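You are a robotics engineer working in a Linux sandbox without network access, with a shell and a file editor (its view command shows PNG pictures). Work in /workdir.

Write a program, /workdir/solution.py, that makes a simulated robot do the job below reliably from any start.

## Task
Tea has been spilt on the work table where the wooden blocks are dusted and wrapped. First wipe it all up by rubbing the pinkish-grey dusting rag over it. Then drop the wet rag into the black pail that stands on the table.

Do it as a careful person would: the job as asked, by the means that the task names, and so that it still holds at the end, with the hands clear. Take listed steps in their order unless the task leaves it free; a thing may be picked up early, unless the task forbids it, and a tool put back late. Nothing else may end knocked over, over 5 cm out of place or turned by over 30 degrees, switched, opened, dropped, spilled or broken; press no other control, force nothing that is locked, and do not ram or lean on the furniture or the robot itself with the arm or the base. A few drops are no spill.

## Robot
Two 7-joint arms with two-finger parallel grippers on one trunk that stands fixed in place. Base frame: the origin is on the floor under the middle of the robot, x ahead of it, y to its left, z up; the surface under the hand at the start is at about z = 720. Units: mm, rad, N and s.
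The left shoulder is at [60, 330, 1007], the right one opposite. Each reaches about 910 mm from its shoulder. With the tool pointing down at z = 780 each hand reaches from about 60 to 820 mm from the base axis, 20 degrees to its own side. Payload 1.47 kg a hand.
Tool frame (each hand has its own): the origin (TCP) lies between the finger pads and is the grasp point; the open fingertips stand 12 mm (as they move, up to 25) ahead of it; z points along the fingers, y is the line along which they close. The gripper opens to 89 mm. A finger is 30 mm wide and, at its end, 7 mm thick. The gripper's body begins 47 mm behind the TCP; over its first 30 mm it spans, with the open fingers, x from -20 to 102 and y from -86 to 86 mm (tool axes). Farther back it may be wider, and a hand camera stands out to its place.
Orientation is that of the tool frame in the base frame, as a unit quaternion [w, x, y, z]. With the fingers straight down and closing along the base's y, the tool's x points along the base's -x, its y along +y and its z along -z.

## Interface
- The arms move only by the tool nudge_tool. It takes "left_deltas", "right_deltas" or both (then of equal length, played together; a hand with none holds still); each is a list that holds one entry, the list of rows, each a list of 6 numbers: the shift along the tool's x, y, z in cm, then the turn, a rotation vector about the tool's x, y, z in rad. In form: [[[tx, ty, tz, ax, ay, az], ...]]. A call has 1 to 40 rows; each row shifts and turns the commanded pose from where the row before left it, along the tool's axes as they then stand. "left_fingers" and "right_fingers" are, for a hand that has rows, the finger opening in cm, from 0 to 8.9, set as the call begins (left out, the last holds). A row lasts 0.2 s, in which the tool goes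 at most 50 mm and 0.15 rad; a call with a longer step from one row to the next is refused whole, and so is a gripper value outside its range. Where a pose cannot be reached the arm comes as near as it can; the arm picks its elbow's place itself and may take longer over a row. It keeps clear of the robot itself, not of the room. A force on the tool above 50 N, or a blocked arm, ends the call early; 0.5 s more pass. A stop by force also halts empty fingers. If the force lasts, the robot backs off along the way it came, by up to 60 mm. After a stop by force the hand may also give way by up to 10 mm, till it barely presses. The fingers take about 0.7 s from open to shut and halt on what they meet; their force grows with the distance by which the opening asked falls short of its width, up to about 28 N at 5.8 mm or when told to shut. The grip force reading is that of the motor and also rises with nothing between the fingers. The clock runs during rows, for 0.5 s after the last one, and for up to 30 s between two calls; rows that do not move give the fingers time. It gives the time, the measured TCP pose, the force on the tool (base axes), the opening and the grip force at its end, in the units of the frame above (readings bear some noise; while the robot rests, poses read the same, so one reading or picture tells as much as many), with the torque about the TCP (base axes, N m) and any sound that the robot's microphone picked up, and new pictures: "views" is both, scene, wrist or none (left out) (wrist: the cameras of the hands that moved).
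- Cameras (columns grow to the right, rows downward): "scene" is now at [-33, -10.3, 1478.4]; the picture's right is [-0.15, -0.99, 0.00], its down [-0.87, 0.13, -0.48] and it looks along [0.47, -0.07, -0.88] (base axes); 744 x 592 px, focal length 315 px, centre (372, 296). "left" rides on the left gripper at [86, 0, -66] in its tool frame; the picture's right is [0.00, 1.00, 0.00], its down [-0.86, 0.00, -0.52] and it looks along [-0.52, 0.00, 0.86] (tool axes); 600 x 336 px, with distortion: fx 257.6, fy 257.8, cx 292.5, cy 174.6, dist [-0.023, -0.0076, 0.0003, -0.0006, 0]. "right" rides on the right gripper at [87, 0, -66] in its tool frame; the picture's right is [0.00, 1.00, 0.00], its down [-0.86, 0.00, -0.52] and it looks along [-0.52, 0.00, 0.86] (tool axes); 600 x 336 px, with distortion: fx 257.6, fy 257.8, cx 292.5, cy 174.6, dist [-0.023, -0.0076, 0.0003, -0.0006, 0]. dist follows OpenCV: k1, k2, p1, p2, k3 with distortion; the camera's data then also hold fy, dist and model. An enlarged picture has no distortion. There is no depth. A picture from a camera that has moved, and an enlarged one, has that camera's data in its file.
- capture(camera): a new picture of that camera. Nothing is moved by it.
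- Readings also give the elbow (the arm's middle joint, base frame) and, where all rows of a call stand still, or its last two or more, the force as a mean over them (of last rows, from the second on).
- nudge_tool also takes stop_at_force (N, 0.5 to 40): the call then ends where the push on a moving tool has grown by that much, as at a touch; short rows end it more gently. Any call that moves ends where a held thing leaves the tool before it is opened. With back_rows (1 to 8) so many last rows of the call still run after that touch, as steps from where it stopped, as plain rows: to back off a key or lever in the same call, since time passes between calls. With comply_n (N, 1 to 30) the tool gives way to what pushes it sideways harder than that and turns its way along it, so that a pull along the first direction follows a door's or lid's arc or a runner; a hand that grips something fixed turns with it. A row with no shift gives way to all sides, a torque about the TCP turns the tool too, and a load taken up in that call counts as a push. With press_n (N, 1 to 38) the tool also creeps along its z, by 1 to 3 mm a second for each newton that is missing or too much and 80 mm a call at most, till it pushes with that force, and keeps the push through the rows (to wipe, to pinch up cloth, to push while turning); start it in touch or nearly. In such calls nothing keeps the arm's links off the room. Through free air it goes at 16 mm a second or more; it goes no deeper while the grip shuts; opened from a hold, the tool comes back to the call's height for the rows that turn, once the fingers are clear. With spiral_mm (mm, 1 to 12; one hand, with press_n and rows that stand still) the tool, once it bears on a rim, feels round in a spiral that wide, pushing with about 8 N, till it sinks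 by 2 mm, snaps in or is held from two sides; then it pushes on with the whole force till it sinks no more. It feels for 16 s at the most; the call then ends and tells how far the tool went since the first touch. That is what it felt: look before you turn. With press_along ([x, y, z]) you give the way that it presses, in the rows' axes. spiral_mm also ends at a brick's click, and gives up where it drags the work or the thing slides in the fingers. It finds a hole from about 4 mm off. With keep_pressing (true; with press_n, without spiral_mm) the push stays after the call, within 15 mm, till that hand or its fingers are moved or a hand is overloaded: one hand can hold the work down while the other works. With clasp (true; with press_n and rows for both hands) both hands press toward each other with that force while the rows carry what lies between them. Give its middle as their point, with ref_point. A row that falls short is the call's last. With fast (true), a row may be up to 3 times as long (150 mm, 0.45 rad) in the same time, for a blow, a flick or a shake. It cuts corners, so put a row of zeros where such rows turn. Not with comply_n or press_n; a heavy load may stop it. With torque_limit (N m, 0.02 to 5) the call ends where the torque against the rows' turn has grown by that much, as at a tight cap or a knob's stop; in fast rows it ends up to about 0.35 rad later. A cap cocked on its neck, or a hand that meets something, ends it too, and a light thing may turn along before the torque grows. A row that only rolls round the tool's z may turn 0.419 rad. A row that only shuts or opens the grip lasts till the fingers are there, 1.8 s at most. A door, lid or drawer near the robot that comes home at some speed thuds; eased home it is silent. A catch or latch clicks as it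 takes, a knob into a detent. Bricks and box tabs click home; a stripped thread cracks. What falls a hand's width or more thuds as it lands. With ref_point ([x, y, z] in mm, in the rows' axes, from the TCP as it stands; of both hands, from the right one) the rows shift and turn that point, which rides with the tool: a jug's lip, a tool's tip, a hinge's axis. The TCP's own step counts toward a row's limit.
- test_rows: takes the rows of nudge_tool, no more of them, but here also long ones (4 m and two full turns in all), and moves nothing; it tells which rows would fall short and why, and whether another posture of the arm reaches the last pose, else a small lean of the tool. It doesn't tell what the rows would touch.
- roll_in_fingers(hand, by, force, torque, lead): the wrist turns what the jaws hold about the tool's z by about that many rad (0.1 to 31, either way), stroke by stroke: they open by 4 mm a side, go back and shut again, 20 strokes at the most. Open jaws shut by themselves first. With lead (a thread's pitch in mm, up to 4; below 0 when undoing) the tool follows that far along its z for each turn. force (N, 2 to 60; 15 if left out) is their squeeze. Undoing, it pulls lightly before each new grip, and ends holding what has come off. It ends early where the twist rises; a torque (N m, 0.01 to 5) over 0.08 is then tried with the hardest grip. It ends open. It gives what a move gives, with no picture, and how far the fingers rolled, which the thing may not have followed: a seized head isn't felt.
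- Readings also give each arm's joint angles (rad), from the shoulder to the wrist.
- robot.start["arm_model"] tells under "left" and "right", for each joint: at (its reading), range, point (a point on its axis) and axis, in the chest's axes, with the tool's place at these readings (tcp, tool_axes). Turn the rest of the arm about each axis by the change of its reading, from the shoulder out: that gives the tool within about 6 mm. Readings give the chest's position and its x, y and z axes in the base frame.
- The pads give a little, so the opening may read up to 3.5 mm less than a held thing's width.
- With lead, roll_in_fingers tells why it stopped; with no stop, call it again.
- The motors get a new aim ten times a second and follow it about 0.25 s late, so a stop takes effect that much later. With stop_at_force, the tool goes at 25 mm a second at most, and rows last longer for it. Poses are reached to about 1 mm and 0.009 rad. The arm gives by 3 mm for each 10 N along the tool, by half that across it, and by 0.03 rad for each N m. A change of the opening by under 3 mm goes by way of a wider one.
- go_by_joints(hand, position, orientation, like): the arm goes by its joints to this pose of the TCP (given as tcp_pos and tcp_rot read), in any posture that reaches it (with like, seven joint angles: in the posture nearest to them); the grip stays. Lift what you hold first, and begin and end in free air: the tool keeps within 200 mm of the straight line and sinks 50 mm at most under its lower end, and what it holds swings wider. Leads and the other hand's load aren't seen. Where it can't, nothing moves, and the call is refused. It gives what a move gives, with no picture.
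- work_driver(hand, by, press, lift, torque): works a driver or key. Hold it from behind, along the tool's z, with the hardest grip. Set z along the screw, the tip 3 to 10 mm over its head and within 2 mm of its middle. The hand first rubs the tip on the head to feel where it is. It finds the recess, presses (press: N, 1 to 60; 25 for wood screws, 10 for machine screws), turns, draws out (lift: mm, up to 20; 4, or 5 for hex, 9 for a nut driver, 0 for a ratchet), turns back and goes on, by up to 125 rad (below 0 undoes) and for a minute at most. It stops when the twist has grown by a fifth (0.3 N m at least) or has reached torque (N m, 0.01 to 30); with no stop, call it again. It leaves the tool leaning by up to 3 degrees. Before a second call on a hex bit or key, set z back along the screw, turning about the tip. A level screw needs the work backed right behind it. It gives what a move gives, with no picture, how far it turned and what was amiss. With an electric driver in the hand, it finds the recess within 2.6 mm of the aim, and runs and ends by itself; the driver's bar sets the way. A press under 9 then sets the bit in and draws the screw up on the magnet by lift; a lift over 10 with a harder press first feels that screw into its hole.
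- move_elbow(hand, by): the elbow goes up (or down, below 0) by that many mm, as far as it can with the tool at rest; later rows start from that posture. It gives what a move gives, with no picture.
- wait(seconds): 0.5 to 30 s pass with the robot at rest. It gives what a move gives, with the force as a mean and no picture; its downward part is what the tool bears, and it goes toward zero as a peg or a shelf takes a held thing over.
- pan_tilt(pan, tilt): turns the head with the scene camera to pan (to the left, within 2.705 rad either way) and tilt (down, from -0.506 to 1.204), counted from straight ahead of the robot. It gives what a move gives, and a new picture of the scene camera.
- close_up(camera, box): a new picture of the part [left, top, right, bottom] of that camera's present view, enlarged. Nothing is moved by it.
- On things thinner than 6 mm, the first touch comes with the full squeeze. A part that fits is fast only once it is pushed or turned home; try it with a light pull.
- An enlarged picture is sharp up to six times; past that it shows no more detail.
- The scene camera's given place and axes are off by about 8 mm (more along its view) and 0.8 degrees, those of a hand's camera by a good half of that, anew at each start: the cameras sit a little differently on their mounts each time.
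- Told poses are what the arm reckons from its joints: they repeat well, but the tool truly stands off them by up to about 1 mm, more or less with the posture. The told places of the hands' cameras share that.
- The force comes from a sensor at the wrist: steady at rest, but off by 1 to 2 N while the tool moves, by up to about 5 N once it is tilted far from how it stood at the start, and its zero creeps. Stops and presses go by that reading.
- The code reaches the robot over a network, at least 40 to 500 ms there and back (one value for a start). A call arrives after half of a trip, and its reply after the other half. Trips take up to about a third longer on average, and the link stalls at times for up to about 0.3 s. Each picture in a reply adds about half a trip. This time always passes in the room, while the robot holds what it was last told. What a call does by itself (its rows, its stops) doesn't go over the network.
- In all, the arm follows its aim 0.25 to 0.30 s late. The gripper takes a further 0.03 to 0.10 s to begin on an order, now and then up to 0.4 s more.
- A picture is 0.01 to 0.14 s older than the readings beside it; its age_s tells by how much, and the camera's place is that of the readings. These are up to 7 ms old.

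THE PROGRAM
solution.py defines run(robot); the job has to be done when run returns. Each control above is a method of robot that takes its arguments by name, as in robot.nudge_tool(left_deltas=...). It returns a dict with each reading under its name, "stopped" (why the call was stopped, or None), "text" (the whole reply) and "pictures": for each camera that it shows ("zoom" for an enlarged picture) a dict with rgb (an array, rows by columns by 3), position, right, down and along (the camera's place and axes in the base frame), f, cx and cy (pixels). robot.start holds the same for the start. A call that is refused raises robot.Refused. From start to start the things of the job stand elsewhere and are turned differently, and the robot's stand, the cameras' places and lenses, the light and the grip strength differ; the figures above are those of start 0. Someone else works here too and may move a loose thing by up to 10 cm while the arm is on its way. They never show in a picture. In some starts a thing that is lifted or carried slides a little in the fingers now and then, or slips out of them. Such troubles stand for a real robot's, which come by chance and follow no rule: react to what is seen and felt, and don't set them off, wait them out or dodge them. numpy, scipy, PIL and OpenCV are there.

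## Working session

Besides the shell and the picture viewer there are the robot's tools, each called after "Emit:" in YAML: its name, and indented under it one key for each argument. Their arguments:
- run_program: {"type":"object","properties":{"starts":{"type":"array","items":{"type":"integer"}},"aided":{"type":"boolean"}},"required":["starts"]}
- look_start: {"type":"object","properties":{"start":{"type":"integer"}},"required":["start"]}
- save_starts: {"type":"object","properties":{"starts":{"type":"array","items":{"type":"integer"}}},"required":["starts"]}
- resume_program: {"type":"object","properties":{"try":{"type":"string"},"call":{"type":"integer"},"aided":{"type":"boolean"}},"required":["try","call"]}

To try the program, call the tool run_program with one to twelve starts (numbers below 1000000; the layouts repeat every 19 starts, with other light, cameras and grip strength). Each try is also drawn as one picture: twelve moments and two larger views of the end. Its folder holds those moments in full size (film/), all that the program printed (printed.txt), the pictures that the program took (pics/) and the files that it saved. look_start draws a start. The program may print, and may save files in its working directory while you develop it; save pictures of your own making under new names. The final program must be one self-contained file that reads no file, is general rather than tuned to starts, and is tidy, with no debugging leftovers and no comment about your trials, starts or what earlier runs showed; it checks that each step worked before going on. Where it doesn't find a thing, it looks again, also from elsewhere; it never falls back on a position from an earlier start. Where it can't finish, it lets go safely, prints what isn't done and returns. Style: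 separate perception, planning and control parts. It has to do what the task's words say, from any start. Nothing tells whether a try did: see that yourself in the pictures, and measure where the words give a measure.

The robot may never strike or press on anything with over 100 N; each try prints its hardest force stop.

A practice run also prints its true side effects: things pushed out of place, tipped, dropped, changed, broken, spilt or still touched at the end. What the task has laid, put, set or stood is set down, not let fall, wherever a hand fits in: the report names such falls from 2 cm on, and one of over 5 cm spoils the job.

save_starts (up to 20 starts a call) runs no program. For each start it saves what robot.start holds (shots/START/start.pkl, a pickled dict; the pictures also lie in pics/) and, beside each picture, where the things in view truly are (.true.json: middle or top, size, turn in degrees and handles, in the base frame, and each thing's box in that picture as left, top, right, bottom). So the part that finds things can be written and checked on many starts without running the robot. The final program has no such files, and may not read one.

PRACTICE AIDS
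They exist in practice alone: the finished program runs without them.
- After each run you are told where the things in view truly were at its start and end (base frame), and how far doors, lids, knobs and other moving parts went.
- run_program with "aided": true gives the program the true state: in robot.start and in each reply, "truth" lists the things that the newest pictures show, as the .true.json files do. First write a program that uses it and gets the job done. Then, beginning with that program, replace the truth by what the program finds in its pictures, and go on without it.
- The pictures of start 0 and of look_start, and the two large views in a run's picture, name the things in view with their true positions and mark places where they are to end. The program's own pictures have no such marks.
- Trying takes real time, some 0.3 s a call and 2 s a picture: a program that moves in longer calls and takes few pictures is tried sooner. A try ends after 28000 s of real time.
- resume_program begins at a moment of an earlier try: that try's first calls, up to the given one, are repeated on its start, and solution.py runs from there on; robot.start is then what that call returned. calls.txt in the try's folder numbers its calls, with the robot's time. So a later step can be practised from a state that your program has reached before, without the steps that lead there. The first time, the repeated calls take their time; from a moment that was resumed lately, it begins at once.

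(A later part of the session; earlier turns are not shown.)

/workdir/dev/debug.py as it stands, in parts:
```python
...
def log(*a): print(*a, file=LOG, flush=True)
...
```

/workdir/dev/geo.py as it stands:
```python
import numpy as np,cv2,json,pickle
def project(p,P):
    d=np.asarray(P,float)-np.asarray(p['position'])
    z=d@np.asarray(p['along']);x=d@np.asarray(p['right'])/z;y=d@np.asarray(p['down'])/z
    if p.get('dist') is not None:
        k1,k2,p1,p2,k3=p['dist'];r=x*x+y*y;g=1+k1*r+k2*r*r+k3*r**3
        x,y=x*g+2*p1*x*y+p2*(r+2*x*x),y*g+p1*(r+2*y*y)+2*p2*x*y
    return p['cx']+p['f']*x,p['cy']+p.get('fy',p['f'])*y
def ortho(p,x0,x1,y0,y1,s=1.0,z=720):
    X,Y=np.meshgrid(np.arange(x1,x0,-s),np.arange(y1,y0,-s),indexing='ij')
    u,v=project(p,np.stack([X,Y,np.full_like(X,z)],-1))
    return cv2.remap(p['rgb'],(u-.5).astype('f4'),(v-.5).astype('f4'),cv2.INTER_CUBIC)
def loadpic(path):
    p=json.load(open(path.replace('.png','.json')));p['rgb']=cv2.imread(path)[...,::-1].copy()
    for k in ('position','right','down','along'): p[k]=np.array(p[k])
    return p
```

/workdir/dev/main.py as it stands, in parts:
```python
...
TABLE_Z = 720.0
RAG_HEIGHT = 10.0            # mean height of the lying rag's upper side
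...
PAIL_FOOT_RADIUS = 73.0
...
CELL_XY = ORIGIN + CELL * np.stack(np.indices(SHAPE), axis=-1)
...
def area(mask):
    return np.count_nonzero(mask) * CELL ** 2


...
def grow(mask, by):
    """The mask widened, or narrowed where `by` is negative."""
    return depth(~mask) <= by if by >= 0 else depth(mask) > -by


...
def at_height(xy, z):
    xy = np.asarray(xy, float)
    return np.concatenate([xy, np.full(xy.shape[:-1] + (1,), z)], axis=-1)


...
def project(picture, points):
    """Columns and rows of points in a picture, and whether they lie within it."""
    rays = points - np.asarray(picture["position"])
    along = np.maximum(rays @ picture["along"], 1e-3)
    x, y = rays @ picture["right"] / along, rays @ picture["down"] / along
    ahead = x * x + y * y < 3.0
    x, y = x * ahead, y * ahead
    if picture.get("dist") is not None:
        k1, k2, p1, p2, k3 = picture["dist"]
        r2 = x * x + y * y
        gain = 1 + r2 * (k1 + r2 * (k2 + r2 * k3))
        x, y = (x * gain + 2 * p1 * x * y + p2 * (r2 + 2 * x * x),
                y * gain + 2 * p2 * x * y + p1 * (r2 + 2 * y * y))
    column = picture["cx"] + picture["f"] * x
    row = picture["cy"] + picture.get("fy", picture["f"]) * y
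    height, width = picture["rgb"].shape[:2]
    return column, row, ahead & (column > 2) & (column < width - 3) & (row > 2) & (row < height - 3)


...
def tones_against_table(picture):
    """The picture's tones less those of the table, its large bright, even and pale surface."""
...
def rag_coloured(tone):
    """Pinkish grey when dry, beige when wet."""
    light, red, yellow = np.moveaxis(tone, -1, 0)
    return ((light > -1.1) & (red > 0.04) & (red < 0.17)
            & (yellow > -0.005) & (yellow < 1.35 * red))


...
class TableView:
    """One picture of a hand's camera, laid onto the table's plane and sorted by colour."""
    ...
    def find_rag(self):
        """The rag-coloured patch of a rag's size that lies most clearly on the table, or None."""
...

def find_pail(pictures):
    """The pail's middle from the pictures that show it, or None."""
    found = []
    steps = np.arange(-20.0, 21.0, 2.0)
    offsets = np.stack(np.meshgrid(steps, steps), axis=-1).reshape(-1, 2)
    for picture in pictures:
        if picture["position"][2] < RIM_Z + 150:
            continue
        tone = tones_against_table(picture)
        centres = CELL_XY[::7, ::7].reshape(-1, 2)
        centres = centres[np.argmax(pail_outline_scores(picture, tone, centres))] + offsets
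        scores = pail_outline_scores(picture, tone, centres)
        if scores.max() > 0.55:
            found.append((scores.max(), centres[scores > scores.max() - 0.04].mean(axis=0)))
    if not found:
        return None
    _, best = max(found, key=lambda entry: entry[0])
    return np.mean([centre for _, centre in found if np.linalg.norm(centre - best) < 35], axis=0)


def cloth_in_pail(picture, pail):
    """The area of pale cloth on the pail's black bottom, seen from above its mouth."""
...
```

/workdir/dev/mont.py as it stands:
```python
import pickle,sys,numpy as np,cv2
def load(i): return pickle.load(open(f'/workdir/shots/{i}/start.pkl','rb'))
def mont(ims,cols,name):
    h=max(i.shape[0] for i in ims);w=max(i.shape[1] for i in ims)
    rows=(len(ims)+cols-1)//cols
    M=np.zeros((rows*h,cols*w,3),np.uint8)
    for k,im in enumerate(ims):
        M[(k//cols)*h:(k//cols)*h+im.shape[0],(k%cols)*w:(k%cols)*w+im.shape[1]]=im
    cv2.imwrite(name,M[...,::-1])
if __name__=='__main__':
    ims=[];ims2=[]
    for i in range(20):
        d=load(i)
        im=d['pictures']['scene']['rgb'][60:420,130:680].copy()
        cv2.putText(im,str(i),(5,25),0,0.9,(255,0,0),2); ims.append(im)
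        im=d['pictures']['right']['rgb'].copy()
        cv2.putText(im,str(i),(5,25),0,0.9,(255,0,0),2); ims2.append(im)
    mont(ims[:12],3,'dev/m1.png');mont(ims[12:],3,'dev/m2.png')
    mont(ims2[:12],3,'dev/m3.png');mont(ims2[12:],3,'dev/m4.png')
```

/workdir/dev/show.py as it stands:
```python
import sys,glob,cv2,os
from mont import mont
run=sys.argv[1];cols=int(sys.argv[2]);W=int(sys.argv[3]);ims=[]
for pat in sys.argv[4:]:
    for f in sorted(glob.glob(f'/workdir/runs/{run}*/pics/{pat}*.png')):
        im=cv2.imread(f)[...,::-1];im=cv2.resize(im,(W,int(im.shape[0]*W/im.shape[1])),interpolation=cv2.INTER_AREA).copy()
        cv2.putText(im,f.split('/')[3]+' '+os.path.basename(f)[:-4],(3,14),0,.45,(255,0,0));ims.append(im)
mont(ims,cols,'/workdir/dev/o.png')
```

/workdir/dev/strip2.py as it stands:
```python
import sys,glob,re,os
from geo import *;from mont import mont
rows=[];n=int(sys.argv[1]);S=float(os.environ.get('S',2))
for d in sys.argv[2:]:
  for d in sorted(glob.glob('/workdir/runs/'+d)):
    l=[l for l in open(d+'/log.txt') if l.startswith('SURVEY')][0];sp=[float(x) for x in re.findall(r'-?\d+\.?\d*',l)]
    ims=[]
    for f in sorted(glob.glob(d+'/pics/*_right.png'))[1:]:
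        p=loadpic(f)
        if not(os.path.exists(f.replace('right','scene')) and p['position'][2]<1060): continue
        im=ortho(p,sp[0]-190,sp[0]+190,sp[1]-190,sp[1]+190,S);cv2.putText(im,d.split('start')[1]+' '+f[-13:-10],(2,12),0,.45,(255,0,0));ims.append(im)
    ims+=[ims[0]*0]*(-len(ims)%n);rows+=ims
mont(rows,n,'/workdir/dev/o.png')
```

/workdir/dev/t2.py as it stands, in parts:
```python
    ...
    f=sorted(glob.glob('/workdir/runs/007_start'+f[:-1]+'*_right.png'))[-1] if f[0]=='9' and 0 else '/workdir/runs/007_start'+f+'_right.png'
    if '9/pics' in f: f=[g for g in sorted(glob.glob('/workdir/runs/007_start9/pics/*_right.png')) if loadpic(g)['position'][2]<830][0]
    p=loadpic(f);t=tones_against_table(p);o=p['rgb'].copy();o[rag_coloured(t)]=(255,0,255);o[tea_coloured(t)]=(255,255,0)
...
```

```bash
cd /workdir; grep "^J" runs/008_start20/log.txt | cut -c1-520; python3 dev/show.py 008 4 450 '00[1-9]_*' '0[1-9]?_*'
```

```text
J [ 674. -294.  800.] [-0.2  0.  -0.2] -0.0 [2.36, -1.318, -1.733, 1.489, -1.302, 1.436, -2.471] [299.1, -494.0, 1072.1]
J [ 550. -330.  970.] [ 0.7 -0.4  0.4] -0.0 [1.916, -1.1, -1.323, 1.862, -1.049, 1.649, -2.421] [194.0, -553.0, 1150.9]
J {'stopped': None, 'text': 'every row is in reach', 'every row is in reach': '', 'truth': [{'name': 'dusting rag', 'centre': [674.0, -294.0, 727.0], 'corners': [[718.0, -316.0, 727.0], [698.0, -239.0, 728.0], [612.0, -300.0, 729.0], [639.0, -356.0, 727.0]], 'top_z': 740.0, 'own_corners': [[644.0, -341.0, 730.0], [621.0, -330.0, 722.0], [664.0, -273.0, 731.0], [651.0, -249.0, 721.0]], 'lies_open': 0.32}, {'name': 'black pail', 'centre': [389.0, 216.0, 830.0], 'size': [200.0, 195.0, 220.0], 'yaw': -7.0, 'tilt': 0, '
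J [ 389.  216. 1070.] [-2.8 -1.2 -0.3] 0.0 [1.464, 0.74, -0.908, 0.899, 0.579, 1.658, -2.349] [125.1, -113.7, 1202.0]
J [ 433.6 -330.1 1229.8] [2.3 0.5 0.5] -0.78 [1.592, -0.59, -0.935, 1.442, -0.524, 2.018, -1.861] [105.2, -465.9, 1268.1]
J 23.9 None [ 559.8 -330.6 1100.1] [0.016, 0.084, -0.019, 1.56, 0.003, 1.499, -0.002] [137.1, -330.1, 1295.0]
J [ 734. -294.  950.] [0.1 0.7 0.3] -3.14 [0.054, 0.815, -0.002, 0.899, 0.003, 1.428, 0.052] [308.9, -316.9, 1169.9]
J [ 674. -294.  800.] [ 0.  -1.3 -0.6] -3.14 [0.063, 0.677, -0.005, 1.576, -0.005, 0.888, 0.063] [284.0, -316.2, 1201.9]
J [ 670. -330.  970.] [0.2 0.1 0.9] -3.14 [0.007, 0.487, -0.012, 1.375, 0.01, 1.279, -0.01] [243.0, -329.0, 1241.2]
J [ 610. -130.  790.] [ 0.2 -0.6 -1.7] -3.14 [0.288, 0.606, 0.07, 1.737, -0.059, 0.803, 0.386] [260.0, -266.8, 1218.2]
J [ 389.  216. 1070.] [0.9 0.2 0.3] -2.15 [0.834, 0.649, 0.379, 0.876, -0.23, 1.604, 0.129] [191.0, -157.2, 1211.0]
J [ 389.  316. 1070.] [-0.1 -0.2  1.1] -2.14 [0.904, 0.693, 0.38, 0.918, -0.281, 1.21, 0.206] [183.9, -140.8, 1200.9]
J [ 300. -130. 1070.] [-0.6  0.1 -1.5] -2.54 [0.497, -0.578, 0.143, 2.269, 0.084, 1.445, 0.009] [-46.1, -378.8, 1280.8]
J [ 800. -350.  900.] [0.7 0.8 0.3] 3.14 [0.047, 0.932, -0.147, 0.904, 0.127, 1.11, -0.073] [325.9, -324.8, 1140.0]
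J [ 330. -280. 1150.] [ 0.4 -2.4  1.5] -3.14 [0.241, -0.628, -0.04, 2.063, -0.024, 1.71, 0.202] [-66.0, -363.0, 1275.2]
```

View /workdir/dev/o.png

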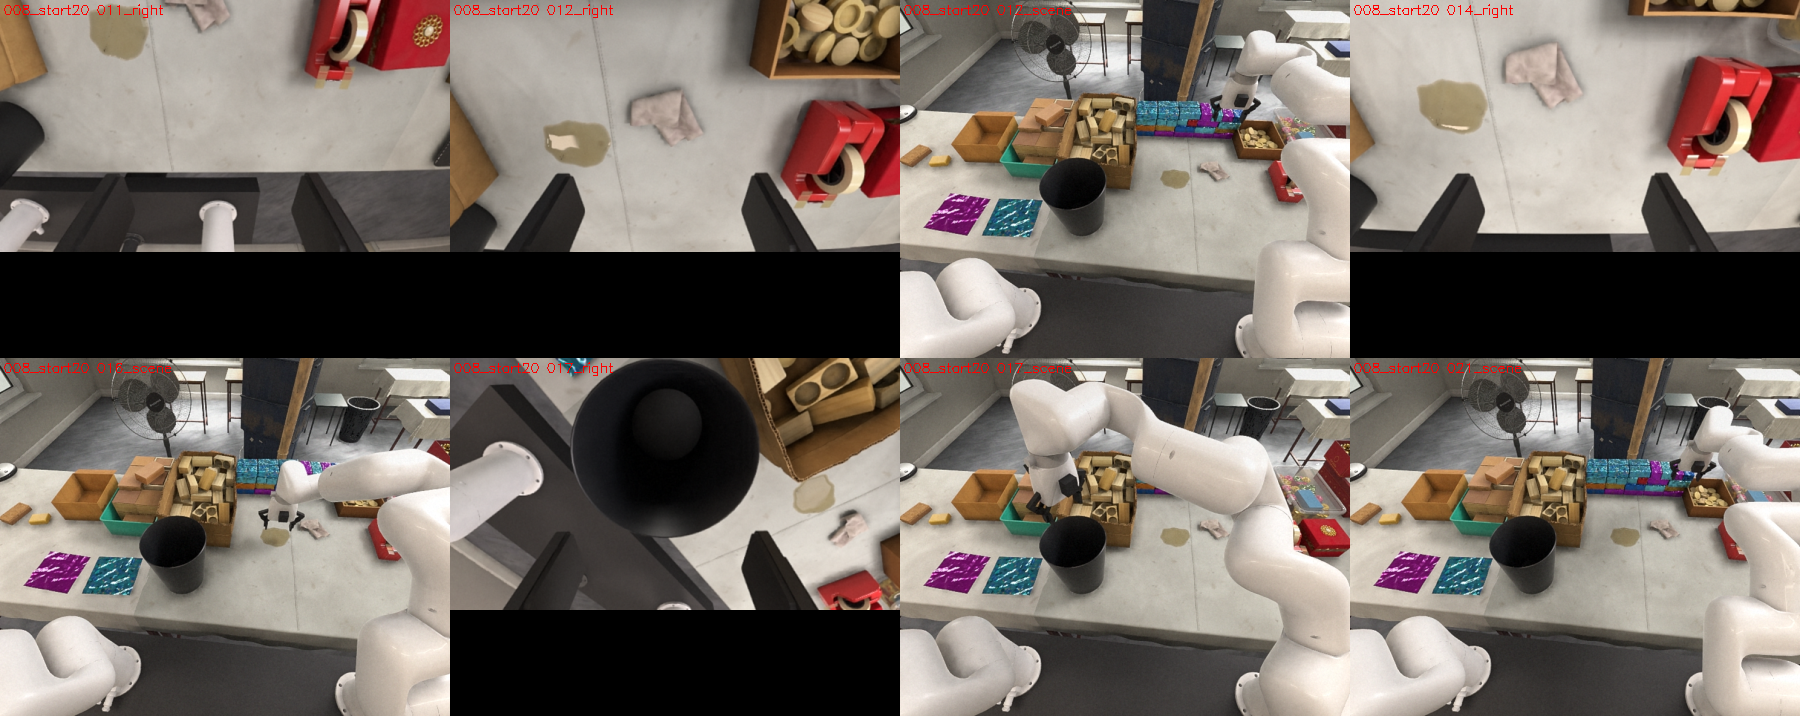

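```bash
cd /workdir/dev; cat > t3.py <<'E'
from main import *;from geo import loadpic
import glob,os,re
np.set_printoptions(precision=3,suppress=True,linewidth=200)
p=loadpic('/workdir/runs/008_start20/pics/012_right.png');t=tones_against_table(p)
print('glare',t[185:195,140:160].reshape(-1,3).mean(0),'tea',t[175:195,180:200].reshape(-1,3).mean(0))
p=loadpic('/workdir/runs/008_start20/pics/017_right.png');t=tones_against_table(p);print('oblique',t[175:190,475:495].reshape(-1,3).mean(0))
p=loadpic('/workdir/runs/003_start0/pics/048_right.png');t=tones_against_table(p);print('filmglare',t[30:45,320:360].reshape(-1,3).mean(0))
q=[1,10,50,90,99]
for d in sorted(glob.glob('/workdir/runs/007*')):
    l=[l for l in open(d+'/log.txt') if l.startswith('SURVEY')][0];sp=np.array([float(x) for x in re.findall(r'-?\d+\.?\d*',l)][:2])
    T=[];R=[];S=[];k=0
    for f in sorted(glob.glob(d+'/pics/*_right.png'))[1:]:
        p=loadpic(f)
        if not(os.path.exists(f.replace('right','scene')) and p['position'][2]<1060): continue
        k+=1
        if k>6: break
        v=TableView(p);z=(np.linalg.norm(CELL_XY-sp,axis=-1)<110)&v.seen
        if k>=5: S.append(v.tone[z][:,2].max())
        m=grow(z&(v.tone[...,2]>0.06),-4)
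        if k>1:T.append(v.tone[m])
        t=tones_against_table(p)[100:230,240:350];m=ndimage.binary_erosion((t[...,1]>.04)&(t[...,1]<.17)&(t[...,0]>-1.1),iterations=3)
        if k>1:R.append(t[m])
    if T:
        T=np.concatenate(T);R=np.concatenate(R)
        print(d[-7:],'tea',np.percentile(T[:,2]/T[:,1],q[:3]),np.percentile(T[:,0],[1,50]),'rag',np.percentile(R[:,2]/R[:,1],q[2:]),np.percentile(R[:,0],[10,90]),'dry',np.array(S))
p=loadpic(sorted(glob.glob('/workdir/runs/007_start20/pics/*_right.png'))[-1]);v=TableView(p);r=v.find_rag();print(r.centre,area(r.mask),np.percentile(v.tone[r.mask],[10,50,90],axis=0))
v=TableView(__import__('mont').load(8)['pictures']['right']);m=np.linalg.norm(CELL_XY-[674,-294],axis=-1)<70
print(area(m&rag_coloured(v.tone)),area(m&v.things),area(m&v.table),area(m),np.median(v.tone[m],0))
E
python3 t3.py
```

```text
glare [0.115 0.065 0.091] tea [-0.358  0.074  0.23 ]
oblique [-0.171  0.056  0.112]
filmglare [-0.047  0.039  0.067]
start10 tea [1.54  1.777 2.134] [-0.242 -0.165] rag [0.996 1.464 1.895] [-0.671 -0.225] dry [0.017 0.025]
start12 tea [1.783 1.891 2.111] [-0.452 -0.365] rag [1.004 1.291 1.484] [-0.688 -0.277] dry [0.018 0.02 ]
start13 tea [1.743 1.847 2.203] [-0.311 -0.208] rag [1.268 1.499 1.638] [-0.678 -0.198] dry [0.009 0.013]
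start14 tea [1.772 1.967 2.274] [-0.226 -0.163] rag [1.352 1.688 1.887] [-0.662 -0.354] dry [0.014 0.012]
start16 tea [1.677 1.802 2.052] [-0.253 -0.164] rag [1.07  1.374 1.614] [-0.575 -0.265] dry [0.015 0.014]
start18 tea [1.617 1.808 2.156] [-0.266 -0.174] rag [1.026 1.406 1.685] [-0.765 -0.233] dry [0.017 0.019]
_start2 tea [1.693 1.86  2.114] [-0.264 -0.178] rag [1.16  1.43  1.608] [-0.69  -0.358] dry [0.012 0.013]
start20 tea [1.756 1.904 2.191] [-0.248 -0.163] rag [1.109 1.348 1.525] [-0.565 -0.313] dry [0.011 0.016]
_start4 tea [1.663 1.811 2.082] [-0.281 -0.178] rag [0.993 1.31  1.497] [-0.627 -0.125] dry [0.013 0.016]
_start7 tea [1.658 1.838 2.113] [-0.262 -0.181] rag [0.868 1.262 1.537] [-0.569 -0.067] dry [0.023 0.02 ]
_start8 tea [1.714 1.896 2.329] [-0.346 -0.213] rag [0.795 1.4   1.656] [-0.664 -0.208] dry [0.157 0.147]
[ 681.226 -316.967] 3532.0 [[-0.588  0.019  0.021]
 [-0.232  0.061  0.065]
 [-0.07   0.08   0.085]]
7392.0 0.0 8292.0 15364.0 [-0.07   0.04  -0.002]
```

```bash
cd /workdir; S=2.4 python3 dev/strip2.py 8 007_start8; grep "^INSP" runs/007_start8/log.txt
```

```text
INSPECT 34.4 pass 0 wet 9732.0 unchecked 0.0 pail [326.2 188. ]
INSPECT 80.7 pass 1 wet 10964.0 unchecked 0.0 pail [325.7 188. ]
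INSPECT 127.0 pass 2 wet 1616.0 unchecked 0.0 pail [326. 188.]
INSPECT 168.9 pass 3 wet 0.0 unchecked 0.0 pail [326.5 188.4]
INSPECT 223.7 pass 4 wet 0.0 unchecked 0.0 pail [326.4 188.4]
```

View /workdir/dev/o.png

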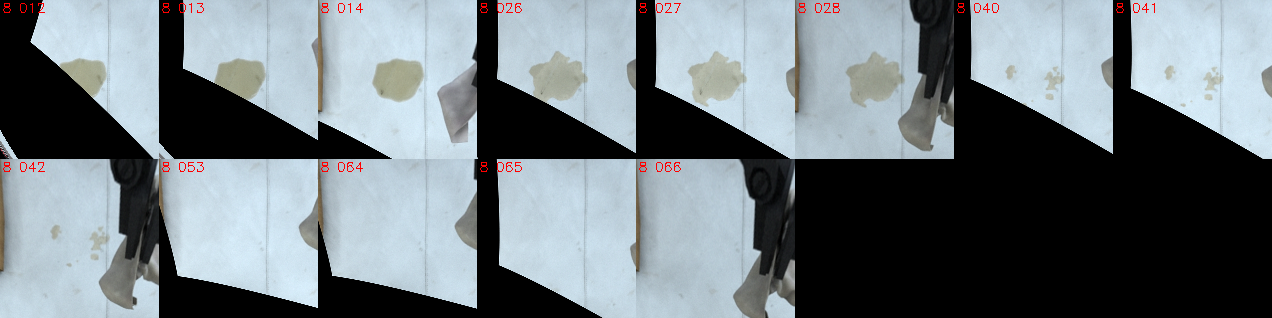

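```bash
cd /workdir/dev; cat > t4.py <<'E'
from main import *;from geo import loadpic;from mont import load
import glob,os,re,json
np.set_printoptions(precision=2,suppress=True,linewidth=200)
def cloth2(picture,pail):
    bottom = CELL_XY[np.linalg.norm(CELL_XY - pail, axis=-1) < PAIL_FOOT_RADIUS]
    column, row, inside = project(picture, at_height(bottom, TABLE_Z + 2 * RAG_HEIGHT))
    tone = cv2.GaussianBlur(tones_against_table(picture),(0,0),1.5)[row[inside].astype(int), column[inside].astype(int)]
    light,warm=tone[:,0],tone[:,1]+tone[:,2]
    m=(light>np.median(light)+.2)&(warm>0.06)
    return int(area(m)),np.percentile(light,[25,50,90]),np.percentile(warm,[25,50,90])
for d in sorted(glob.glob('/workdir/runs/007*')):
    l=[l for l in open(d+'/log.txt') if l.startswith('PAIL')]
    if not l: continue
    pail=np.array([float(x) for x in re.findall(r'-?\d+\.?\d*',l[-1])])
    p=loadpic(sorted(glob.glob(d+'/pics/*_right.png'))[-2]);print(d[-7:],cloth_in_pail(p,pail),*cloth2(p,pail))
p=loadpic('/workdir/runs/008_start20/pics/017_right.png')
for o in (0,10,20): print('empty',cloth_in_pail(p,np.array([389+o,216+o])),*cloth2(p,np.array([389+o,216+o])))
out=[]
for i in range(40):
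    pail=np.array(json.load(open(f'/workdir/shots/{i}/pics/000_scene.true.json'))['things'][1]['centre'][:2]);p=load(i)['pictures']['left']
    if np.linalg.norm(p['position'][:2]-pail)<130: out.append((int(cloth_in_pail(p,pail+8)),cloth2(p,pail+8)[0]))
print(out)
E
python3 t4.py
```

```text
start10 7412.0 4408 [-2.47 -1.97 -1.51] [-0.04  0.01  0.19]
start12 4372.0 4700 [-2.39 -2.1  -1.64] [-0.02  0.02  0.19]
start13 3136.0 4144 [-2.22 -2.03 -1.6 ] [0.01 0.02 0.19]
start14 3600.0 4228 [-2.11 -1.89 -1.46] [-0.01  0.01  0.2 ]
start16 3184.0 4208 [-2.05 -1.89 -1.44] [-0.01  0.01  0.17]
start18 5132.0 5364 [-2.25 -1.97 -1.37] [0.01 0.04 0.18]
_start2 4116.0 4484 [-2.29 -2.04 -1.57] [0.   0.03 0.19]
_start4 3060.0 3940 [-2.1  -1.88 -1.47] [-0.07 -0.05  0.16]
_start7 4236.0 4432 [-2.31 -2.02 -1.53] [-0.03 -0.    0.17]
_start8 3776.0 2376 [-2.2  -1.89 -1.57] [-0.07 -0.05  0.15]
empty 6924.0 0 [-2.65 -2.23 -1.78] [-0.02  0.    0.04]
empty 5724.0 0 [-2.57 -2.22 -1.78] [-0.02 -0.    0.04]
empty 5924.0 0 [-2.58 -2.22 -1.78] [-0.03 -0.01  0.04]
[(1968, 0), (0, 0), (888, 0), (0, 0), (660, 0), (3052, 0), (100, 0), (0, 0), (660, 0), (2704, 0), (944, 0), (0, 0), (0, 0), (0, 0), (0, 0), (0, 0), (108, 0), (3424, 0), (328, 0), (3900, 0), (1416, 0), (0, 0), (4, 16), (0, 0)]
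```

```bash
cd /workdir && wc -l dev/main.py && sed -n 1,380p dev/main.py
```

```text
836 dev/main.py
"""Wipe up spilt tea with the dusting rag, then drop the rag into the black pail.

The rag is pinched from above and rubbed in small circles over the wet part of the table, pass
after pass, until the hand's camera sees no more tea. Then it is let go inside the pail's mouth.
Lengths are in mm, angles in rad and forces in N; places are in the base frame.
"""
from collections import namedtuple

import cv2
import numpy as np
from scipy import ndimage
from scipy.spatial.transform import Rotation

TABLE_Z = 720.0
RAG_HEIGHT = 10.0            # mean height of the lying rag's upper side
PAIL_HEIGHT = 220.0
PAIL_RIM_RADIUS = 98.0
PAIL_FOOT_RADIUS = 73.0
RIM_Z = TABLE_Z + PAIL_HEIGHT
CRUISE_Z = RIM_Z + 10        # the gripper's body passes over everything on the table
OVER_PAIL_Z = RIM_Z + 130    # the hanging rag passes over the pail too
NEAR_TABLE_Z = TABLE_Z + 65  # below this the tool only feels its way


class Failure(Exception):
    """The job cannot be carried on."""


class RagLost(Exception):
    """The fingers no longer have a firm hold of the rag."""


# --------------------------------------------------------------------------------------------
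# Perception: maps of the table's plane
# --------------------------------------------------------------------------------------------

CELL = 2.0
ORIGIN = np.array([100.0, -850.0])
SHAPE = (475, 850)
CELL_XY = ORIGIN + CELL * np.stack(np.indices(SHAPE), axis=-1)

Rag = namedtuple("Rag", "centre mask")


def cell_of(xy):
    """Index of the map cells nearest to the given places."""
    index = np.rint((np.asarray(xy) - ORIGIN) / CELL).astype(int)
    index = np.clip(index, 0, np.array(SHAPE) - 1)
    return index[..., 0], index[..., 1]


def mask_of(xy):
    mask = np.zeros(SHAPE, bool)
    mask[cell_of(xy)] = True
    return mask


def area(mask):
    return np.count_nonzero(mask) * CELL ** 2


def middle(mask):
    return CELL_XY[mask].mean(axis=0)


def depth(mask):
    """How far each cell lies inside the mask."""
    cells = cv2.distanceTransform(mask.astype(np.uint8), cv2.DIST_L2, 5)
    return CELL * np.minimum(cells, max(SHAPE))


def grow(mask, by):
    """The mask widened, or narrowed where `by` is negative."""
    return depth(~mask) <= by if by >= 0 else depth(mask) > -by


def patches(mask, least_area):
    """The connected parts of a mask that are large enough."""
    count, labels, stats, _ = cv2.connectedComponentsWithStats(mask.astype(np.uint8))
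    return [labels == k for k in range(1, count)
            if stats[k, cv2.CC_STAT_AREA] * CELL ** 2 >= least_area]


def union(masks):
    return np.any([np.zeros(SHAPE, bool), *masks], axis=0)


def at_height(xy, z):
    xy = np.asarray(xy, float)
    return np.concatenate([xy, np.full(xy.shape[:-1] + (1,), z)], axis=-1)


def heading(angle):
    return np.stack([np.cos(angle), np.sin(angle)], axis=-1)


def project(picture, points):
    """Columns and rows of points in a picture, and whether they lie within it."""
    rays = points - np.asarray(picture["position"])
    along = np.maximum(rays @ picture["along"], 1e-3)
    x, y = rays @ picture["right"] / along, rays @ picture["down"] / along
    ahead = x * x + y * y < 3.0
    x, y = x * ahead, y * ahead
    if picture.get("dist") is not None:
        k1, k2, p1, p2, k3 = picture["dist"]
        r2 = x * x + y * y
        gain = 1 + r2 * (k1 + r2 * (k2 + r2 * k3))
        x, y = (x * gain + 2 * p1 * x * y + p2 * (r2 + 2 * x * x),
                y * gain + 2 * p2 * x * y + p1 * (r2 + 2 * y * y))
    column = picture["cx"] + picture["f"] * x
    row = picture["cy"] + picture.get("fy", picture["f"]) * y
    height, width = picture["rgb"].shape[:2]
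    return column, row, ahead & (column > 2) & (column < width - 3) & (row > 2) & (row < height - 3)


def tones(picture):
    """Lightness, redness and yellowness as logarithms, so that the light only shifts them."""
    log = np.log(cv2.GaussianBlur(picture["rgb"].astype(np.float32), (0, 0), 1.0) + 4)
    return np.dstack([log.mean(axis=2), log[..., 0] - log[..., 1], log[..., 1] - log[..., 2]])


def tones_against_table(picture):
    """The picture's tones less those of the table, its large bright, even and pale surface."""
    tone = tones(picture)
    light = tone[..., 0]
    even = cv2.morphologyEx(light, cv2.MORPH_GRADIENT, np.ones((5, 5), np.uint8)) < 0.08
    pale = even & (np.abs(tone[..., 1:]).max(axis=2) < 0.2)
    if not pale.any():
        return tone - np.median(tone, axis=(0, 1))
    table = tone[pale & (light > np.percentile(light[pale], 95) - 0.25)]
    return tone - np.median(table, axis=0)


def rag_coloured(tone):
    """Pinkish grey when dry, beige when wet."""
    light, red, yellow = np.moveaxis(tone, -1, 0)
    return ((light > -1.1) & (red > 0.04) & (red < 0.17)
            & (yellow > -0.005) & (yellow < 1.35 * red))


def tea_coloured(tone):
    light, red, yellow = np.moveaxis(tone, -1, 0)
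    return ((light > -0.9) & (red > 0.01) & (red < 0.14)
            & (yellow > 0.06) & (yellow < 0.34) & (yellow >= 1.35 * red))


def held_cloth(picture, fingertips):
    """The pixels of a hand's picture that show cloth hanging from its shut fingers."""
    cloth = rag_coloured(tones_against_table(picture)).astype(np.uint8)
    cloth = cv2.morphologyEx(cloth, cv2.MORPH_OPEN, np.ones((5, 5), np.uint8))
    _, labels = cv2.connectedComponents(cloth)
    column, row, _ = project(picture, fingertips)
    rows, columns = np.indices(labels.shape)
    touching = np.unique(labels[np.hypot(columns - column, rows - row) < 50])
    return np.isin(labels, touching[touching > 0])


class TableView:
    """One picture of a hand's camera, laid onto the table's plane and sorted by colour."""

    def __init__(self, picture, covered=None):
        self.camera = np.asarray(picture["position"], float)
        column, row, inside = project(picture, at_height(CELL_XY, TABLE_Z))

        def lay_flat(image):
            return cv2.remap(image.astype(np.float32), column.astype(np.float32),
                             row.astype(np.float32), cv2.INTER_LINEAR)

        tone = tones_against_table(picture)
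        hidden = tone[..., 0] < -1.1
        if covered is not None:
            hidden |= ndimage.binary_dilation(covered, iterations=8)
        self.tone = lay_flat(tone)
        self.seen = inside & (lay_flat(hidden) < 0.5)
        light, red, yellow = np.moveaxis(self.tone, -1, 0)
        plain = (light > -0.7) & (np.abs(red) < 0.05) & (np.abs(yellow) < 0.06)
        vivid = (np.abs(red - 0.03) > 0.14) | (np.abs(yellow - 0.11) > 0.23)
        self.table = union(patches(self.seen & plain, 4000))
        self.things = union(patches(inside & vivid & (light > -1.4), 300))
        self.tea = self.seen & tea_coloured(self.tone) & ~grow(self.things, 12)

    def share_around(self, patch, surroundings):
        """The share of a patch's visible border that lies in the given surroundings."""
        border = grow(patch, 16) & ~grow(patch, 6) & self.seen
        return area(border & surroundings) / max(area(border), 1.0)

    def find_spill(self):
        """The tea-coloured patches that lie on the bare table, or None."""
        cloth = rag_coloured(self.tone)
        spill = union(patch for patch in patches(grow(grow(self.tea, -3), 3), 150)
                      if self.share_around(patch, self.table) > 0.5
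                      and self.share_around(patch, self.table | cloth) > 0.9)
        return spill if area(spill) > 500 else None

    def find_rag(self):
        """The rag-coloured patch of a rag's size that lies most clearly on the table, or None."""
        cloth = self.seen & rag_coloured(self.tone) & ~grow(self.things, 6)
        cloth = grow(grow(grow(cloth, -3), 9), -6)
        best, best_share = None, 0.5
        for patch in patches(cloth, 1000):
            _, red, yellow = np.median(self.tone[patch], axis=0)
            if area(patch) > 30000 or depth(patch).max() < 10 or red < 0.055 or yellow < 0.01:
                continue
            share = self.share_around(patch, self.table | self.tea)
            if share > best_share:
                best, best_share = ndimage.binary_fill_holes(patch), share
        if best is None:
            return None
        parallax = RAG_HEIGHT / (self.camera[2] - TABLE_Z) * (self.camera[:2] - middle(best))
        return Rag(middle(best) + parallax, mask_of(CELL_XY[best] + parallax))


class TableMap:
    """What is known of the table: where nothing stands, and where it is wet."""

    def __init__(self):
        self.free = np.zeros(SHAPE, bool)
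        self.wet = np.zeros(SHAPE, bool)
        self.ever_wet = np.zeros(SHAPE, bool)
        self.suspect = np.zeros(SHAPE, bool)     # where tea may have got to
        self.unchecked = np.zeros(SHAPE, bool)   # suspect, and not seen since

    def suspect_near(self, mask, within=70):
        near = grow(mask, within)
        self.suspect |= near
        self.unchecked |= near & self.free

    def add_free(self, view, rag=None):
        flat = view.table | (view.tea & self.suspect)
        if rag is not None:
            flat = flat | grow(rag.mask, 10)
        self.free = np.where(grow(view.seen, -6), flat, self.free | flat)

    def add_wet(self, view):
        tea = union(patches(view.tea & self.suspect, 12))
        self.wet = np.where(view.seen, tea, self.wet)
        self.ever_wet |= self.wet
        self.unchecked &= ~view.seen

    def clearance(self, pail):
        """Each cell's distance from whatever stands on the table; negative within it."""
        blocked = grow(grow(~self.free, -8), 8)
        blocked = union(patches(blocked, 1000))
        blocked |= np.linalg.norm(CELL_XY - pail, axis=-1) < PAIL_RIM_RADIUS + 10
        return depth(~blocked) - depth(blocked)


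def pail_outline_scores(picture, tone, centres):
    """How well the picture shows a dark pail's outline for each of the given places."""
    camera = np.asarray(picture["position"], float)
    scale = (camera[2] - TABLE_Z) / (camera[2] - RIM_Z)
    normals = heading(np.linspace(0, 2 * np.pi, 40, endpoint=False))
    foot = centres[:, None] + PAIL_FOOT_RADIUS * normals
    mouth = camera[:2] + scale * (centres[:, None] - camera[:2])
    rim = mouth + scale * PAIL_RIM_RADIUS * normals
    outline = np.where((((rim - foot) * normals).sum(axis=-1) > 0)[..., None], rim, foot)
    black = ((tone[..., 0] < -0.65) & (np.abs(tone[..., 1:]).max(axis=2) < 0.18)
             | (tone[..., 0] < -1.7))

    def sample(xy):
        column, row, inside = project(picture, at_height(xy, TABLE_Z))
        return black[(row * inside).astype(int), (column * inside).astype(int)] & inside, inside

    score = 0.0
    for margin in (5, 12, 22):
        within, _ = sample(outline - margin * normals)
        without, visible = sample(outline + margin * normals)
        edges = (within & ~without & visible).sum(axis=1)
        score += edges / np.maximum(visible.sum(axis=1), 0.7 * len(normals)) / 3
    hollow, visible = sample((mouth + 2 * rim) / 3)
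    return score * np.minimum(1.0, 1.6 * hollow.sum(axis=1) / np.maximum(visible.sum(axis=1), 1))


def find_pail(pictures):
    """The pail's middle from the pictures that show it, or None."""
    found = []
    steps = np.arange(-20.0, 21.0, 2.0)
    offsets = np.stack(np.meshgrid(steps, steps), axis=-1).reshape(-1, 2)
    for picture in pictures:
        if picture["position"][2] < RIM_Z + 150:
            continue
        tone = tones_against_table(picture)
        centres = CELL_XY[::7, ::7].reshape(-1, 2)
        centres = centres[np.argmax(pail_outline_scores(picture, tone, centres))] + offsets
        scores = pail_outline_scores(picture, tone, centres)
        if scores.max() > 0.55:
            found.append((scores.max(), centres[scores > scores.max() - 0.04].mean(axis=0)))
    if not found:
        return None
    _, best = max(found, key=lambda entry: entry[0])
    return np.mean([centre for _, centre in found if np.linalg.norm(centre - best) < 35], axis=0)


def cloth_in_pail(picture, pail):
    """The area of pale cloth on the pail's black bottom, seen from above its mouth."""
    bottom = CELL_XY[np.linalg.norm(CELL_XY - pail, axis=-1) < PAIL_FOOT_RADIUS]
    column, row, inside = project(picture, at_height(bottom, TABLE_Z + 2 * RAG_HEIGHT))
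    if not inside.any():
        return 0.0
    light = tones(picture)[row[inside].astype(int), column[inside].astype(int), 0]
    return area(light > np.percentile(light, 25) + 0.5)


# --------------------------------------------------------------------------------------------
# Planning: tool attitudes, the pinch, the rubbing path and routes through the air
# --------------------------------------------------------------------------------------------

HAND_MARGIN = 12.0           # kept between the hand and what stands on the table
SHUT_HALF_WIDTH = 60.0
OPEN_HALF_WIDTH = 86.0
RUB_RADIUS = 12.0            # of the small circles
RUB_SPACING = 18.0           # between the places that the circles pass over
RUB_ADVANCE = 3.5            # of the circles' middle in a row
RUB_TURN = 2 * np.pi / 7     # round the circle in a row
LEAST_RUB_ROWS = 40


class Reach:
    """An arm's geometry. At yaw 0 the fingers shut along y and the camera faces along x."""

    def __init__(self, start, side):
        model = start["arm_model"][side]
        shoulder, elbow, wrist = (np.array(model["point"][k]) for k in (1, 3, 4))
        tool_z = np.array(model["tool_axes"][2])
        to_tool = np.array(model["tcp"]) - wrist
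        self.shoulder = np.array(start["chest position"]) + shoulder
        self.length = np.linalg.norm(elbow - shoulder) + np.linalg.norm(wrist - elbow) - 20
        self.hand_length = abs(to_tool @ tool_z)
        self.hand_offset = np.linalg.norm(np.cross(to_tool, tool_z))
        self.roll_sign = np.sign(np.dot(model["axis"][6], tool_z))
        self.roll_limit = model["range"][6][1] - 0.2

    def bearing(self, place):
        return np.arctan2(place[1] - self.shoulder[1], place[0] - self.shoulder[0])

    def lean(self, place):
        """The least outward lean of the fingers with which the arm reaches a place."""
        out = np.linalg.norm(place[:2] - self.shoulder[:2])
        up = place[2] - self.shoulder[2]
        leans = np.linspace(0.0, 0.8, 161)
        spans = np.hypot(out - self.hand_length * np.sin(leans) - self.hand_offset * np.cos(leans),
                         up + self.hand_length * np.cos(leans) - self.hand_offset * np.sin(leans))
        return leans[np.argmax(spans <= max(self.length, spans.min()))]

    def attitude(self, place, yaw):
        axis = at_height(heading(self.bearing(place) - np.pi / 2), 0.0)
        return (Rotation.from_rotvec(self.lean(place) * axis)
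                * Rotation.from_euler("ZY", [yaw, np.pi]))


def wrap(angle):
    return (angle + np.pi) % (2 * np.pi) - np.pi


def hand_clearance(clearance, places, yaw, half_width):
    """The least clearance under the gripper's body and camera, with the tool at each place."""
    body = [(a, b) for a in (-40, 0, 40) for b in np.linspace(-half_width, half_width, 7)]
    camera = [(a, b) for a in (-65, -90, -115) for b in (-25, 0, 25)]
    outline = np.array(body + camera) @ np.array([heading(yaw), heading(yaw + np.pi / 2)])
    return clearance[cell_of(places[:, None] + outline)].min(axis=1)


def plan_pinch(rag, clearance, yaws, reach):
    """Where and at which yaw to pinch: near the rag's middle, with room for the hand."""
    inner = depth(rag.mask)
    places = CELL_XY[inner >= min(14.0, 0.7 * inner.max())]
    off_middle = np.linalg.norm(places - rag.centre, axis=1)
    lean = reach.lean(at_height(rag.centre, TABLE_Z))
    options = []
    for yaw in yaws:
        room = hand_clearance(clearance, places, yaw, OPEN_HALF_WIDTH)
        uneven = lean * abs(np.sin(yaw - reach.bearing(rag.centre)))
        cost = (off_middle + 3 * np.maximum(0, HAND_MARGIN - room)
                + 3 * abs(yaw - yaws[0]) + 200 * uneven)
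        best = np.argmin(cost)
        options.append((cost[best], places[best], yaw, room[best]))
    return min(options, key=lambda option: option[0])[1:]


def plan_rub(region, clearance, yaws):
```

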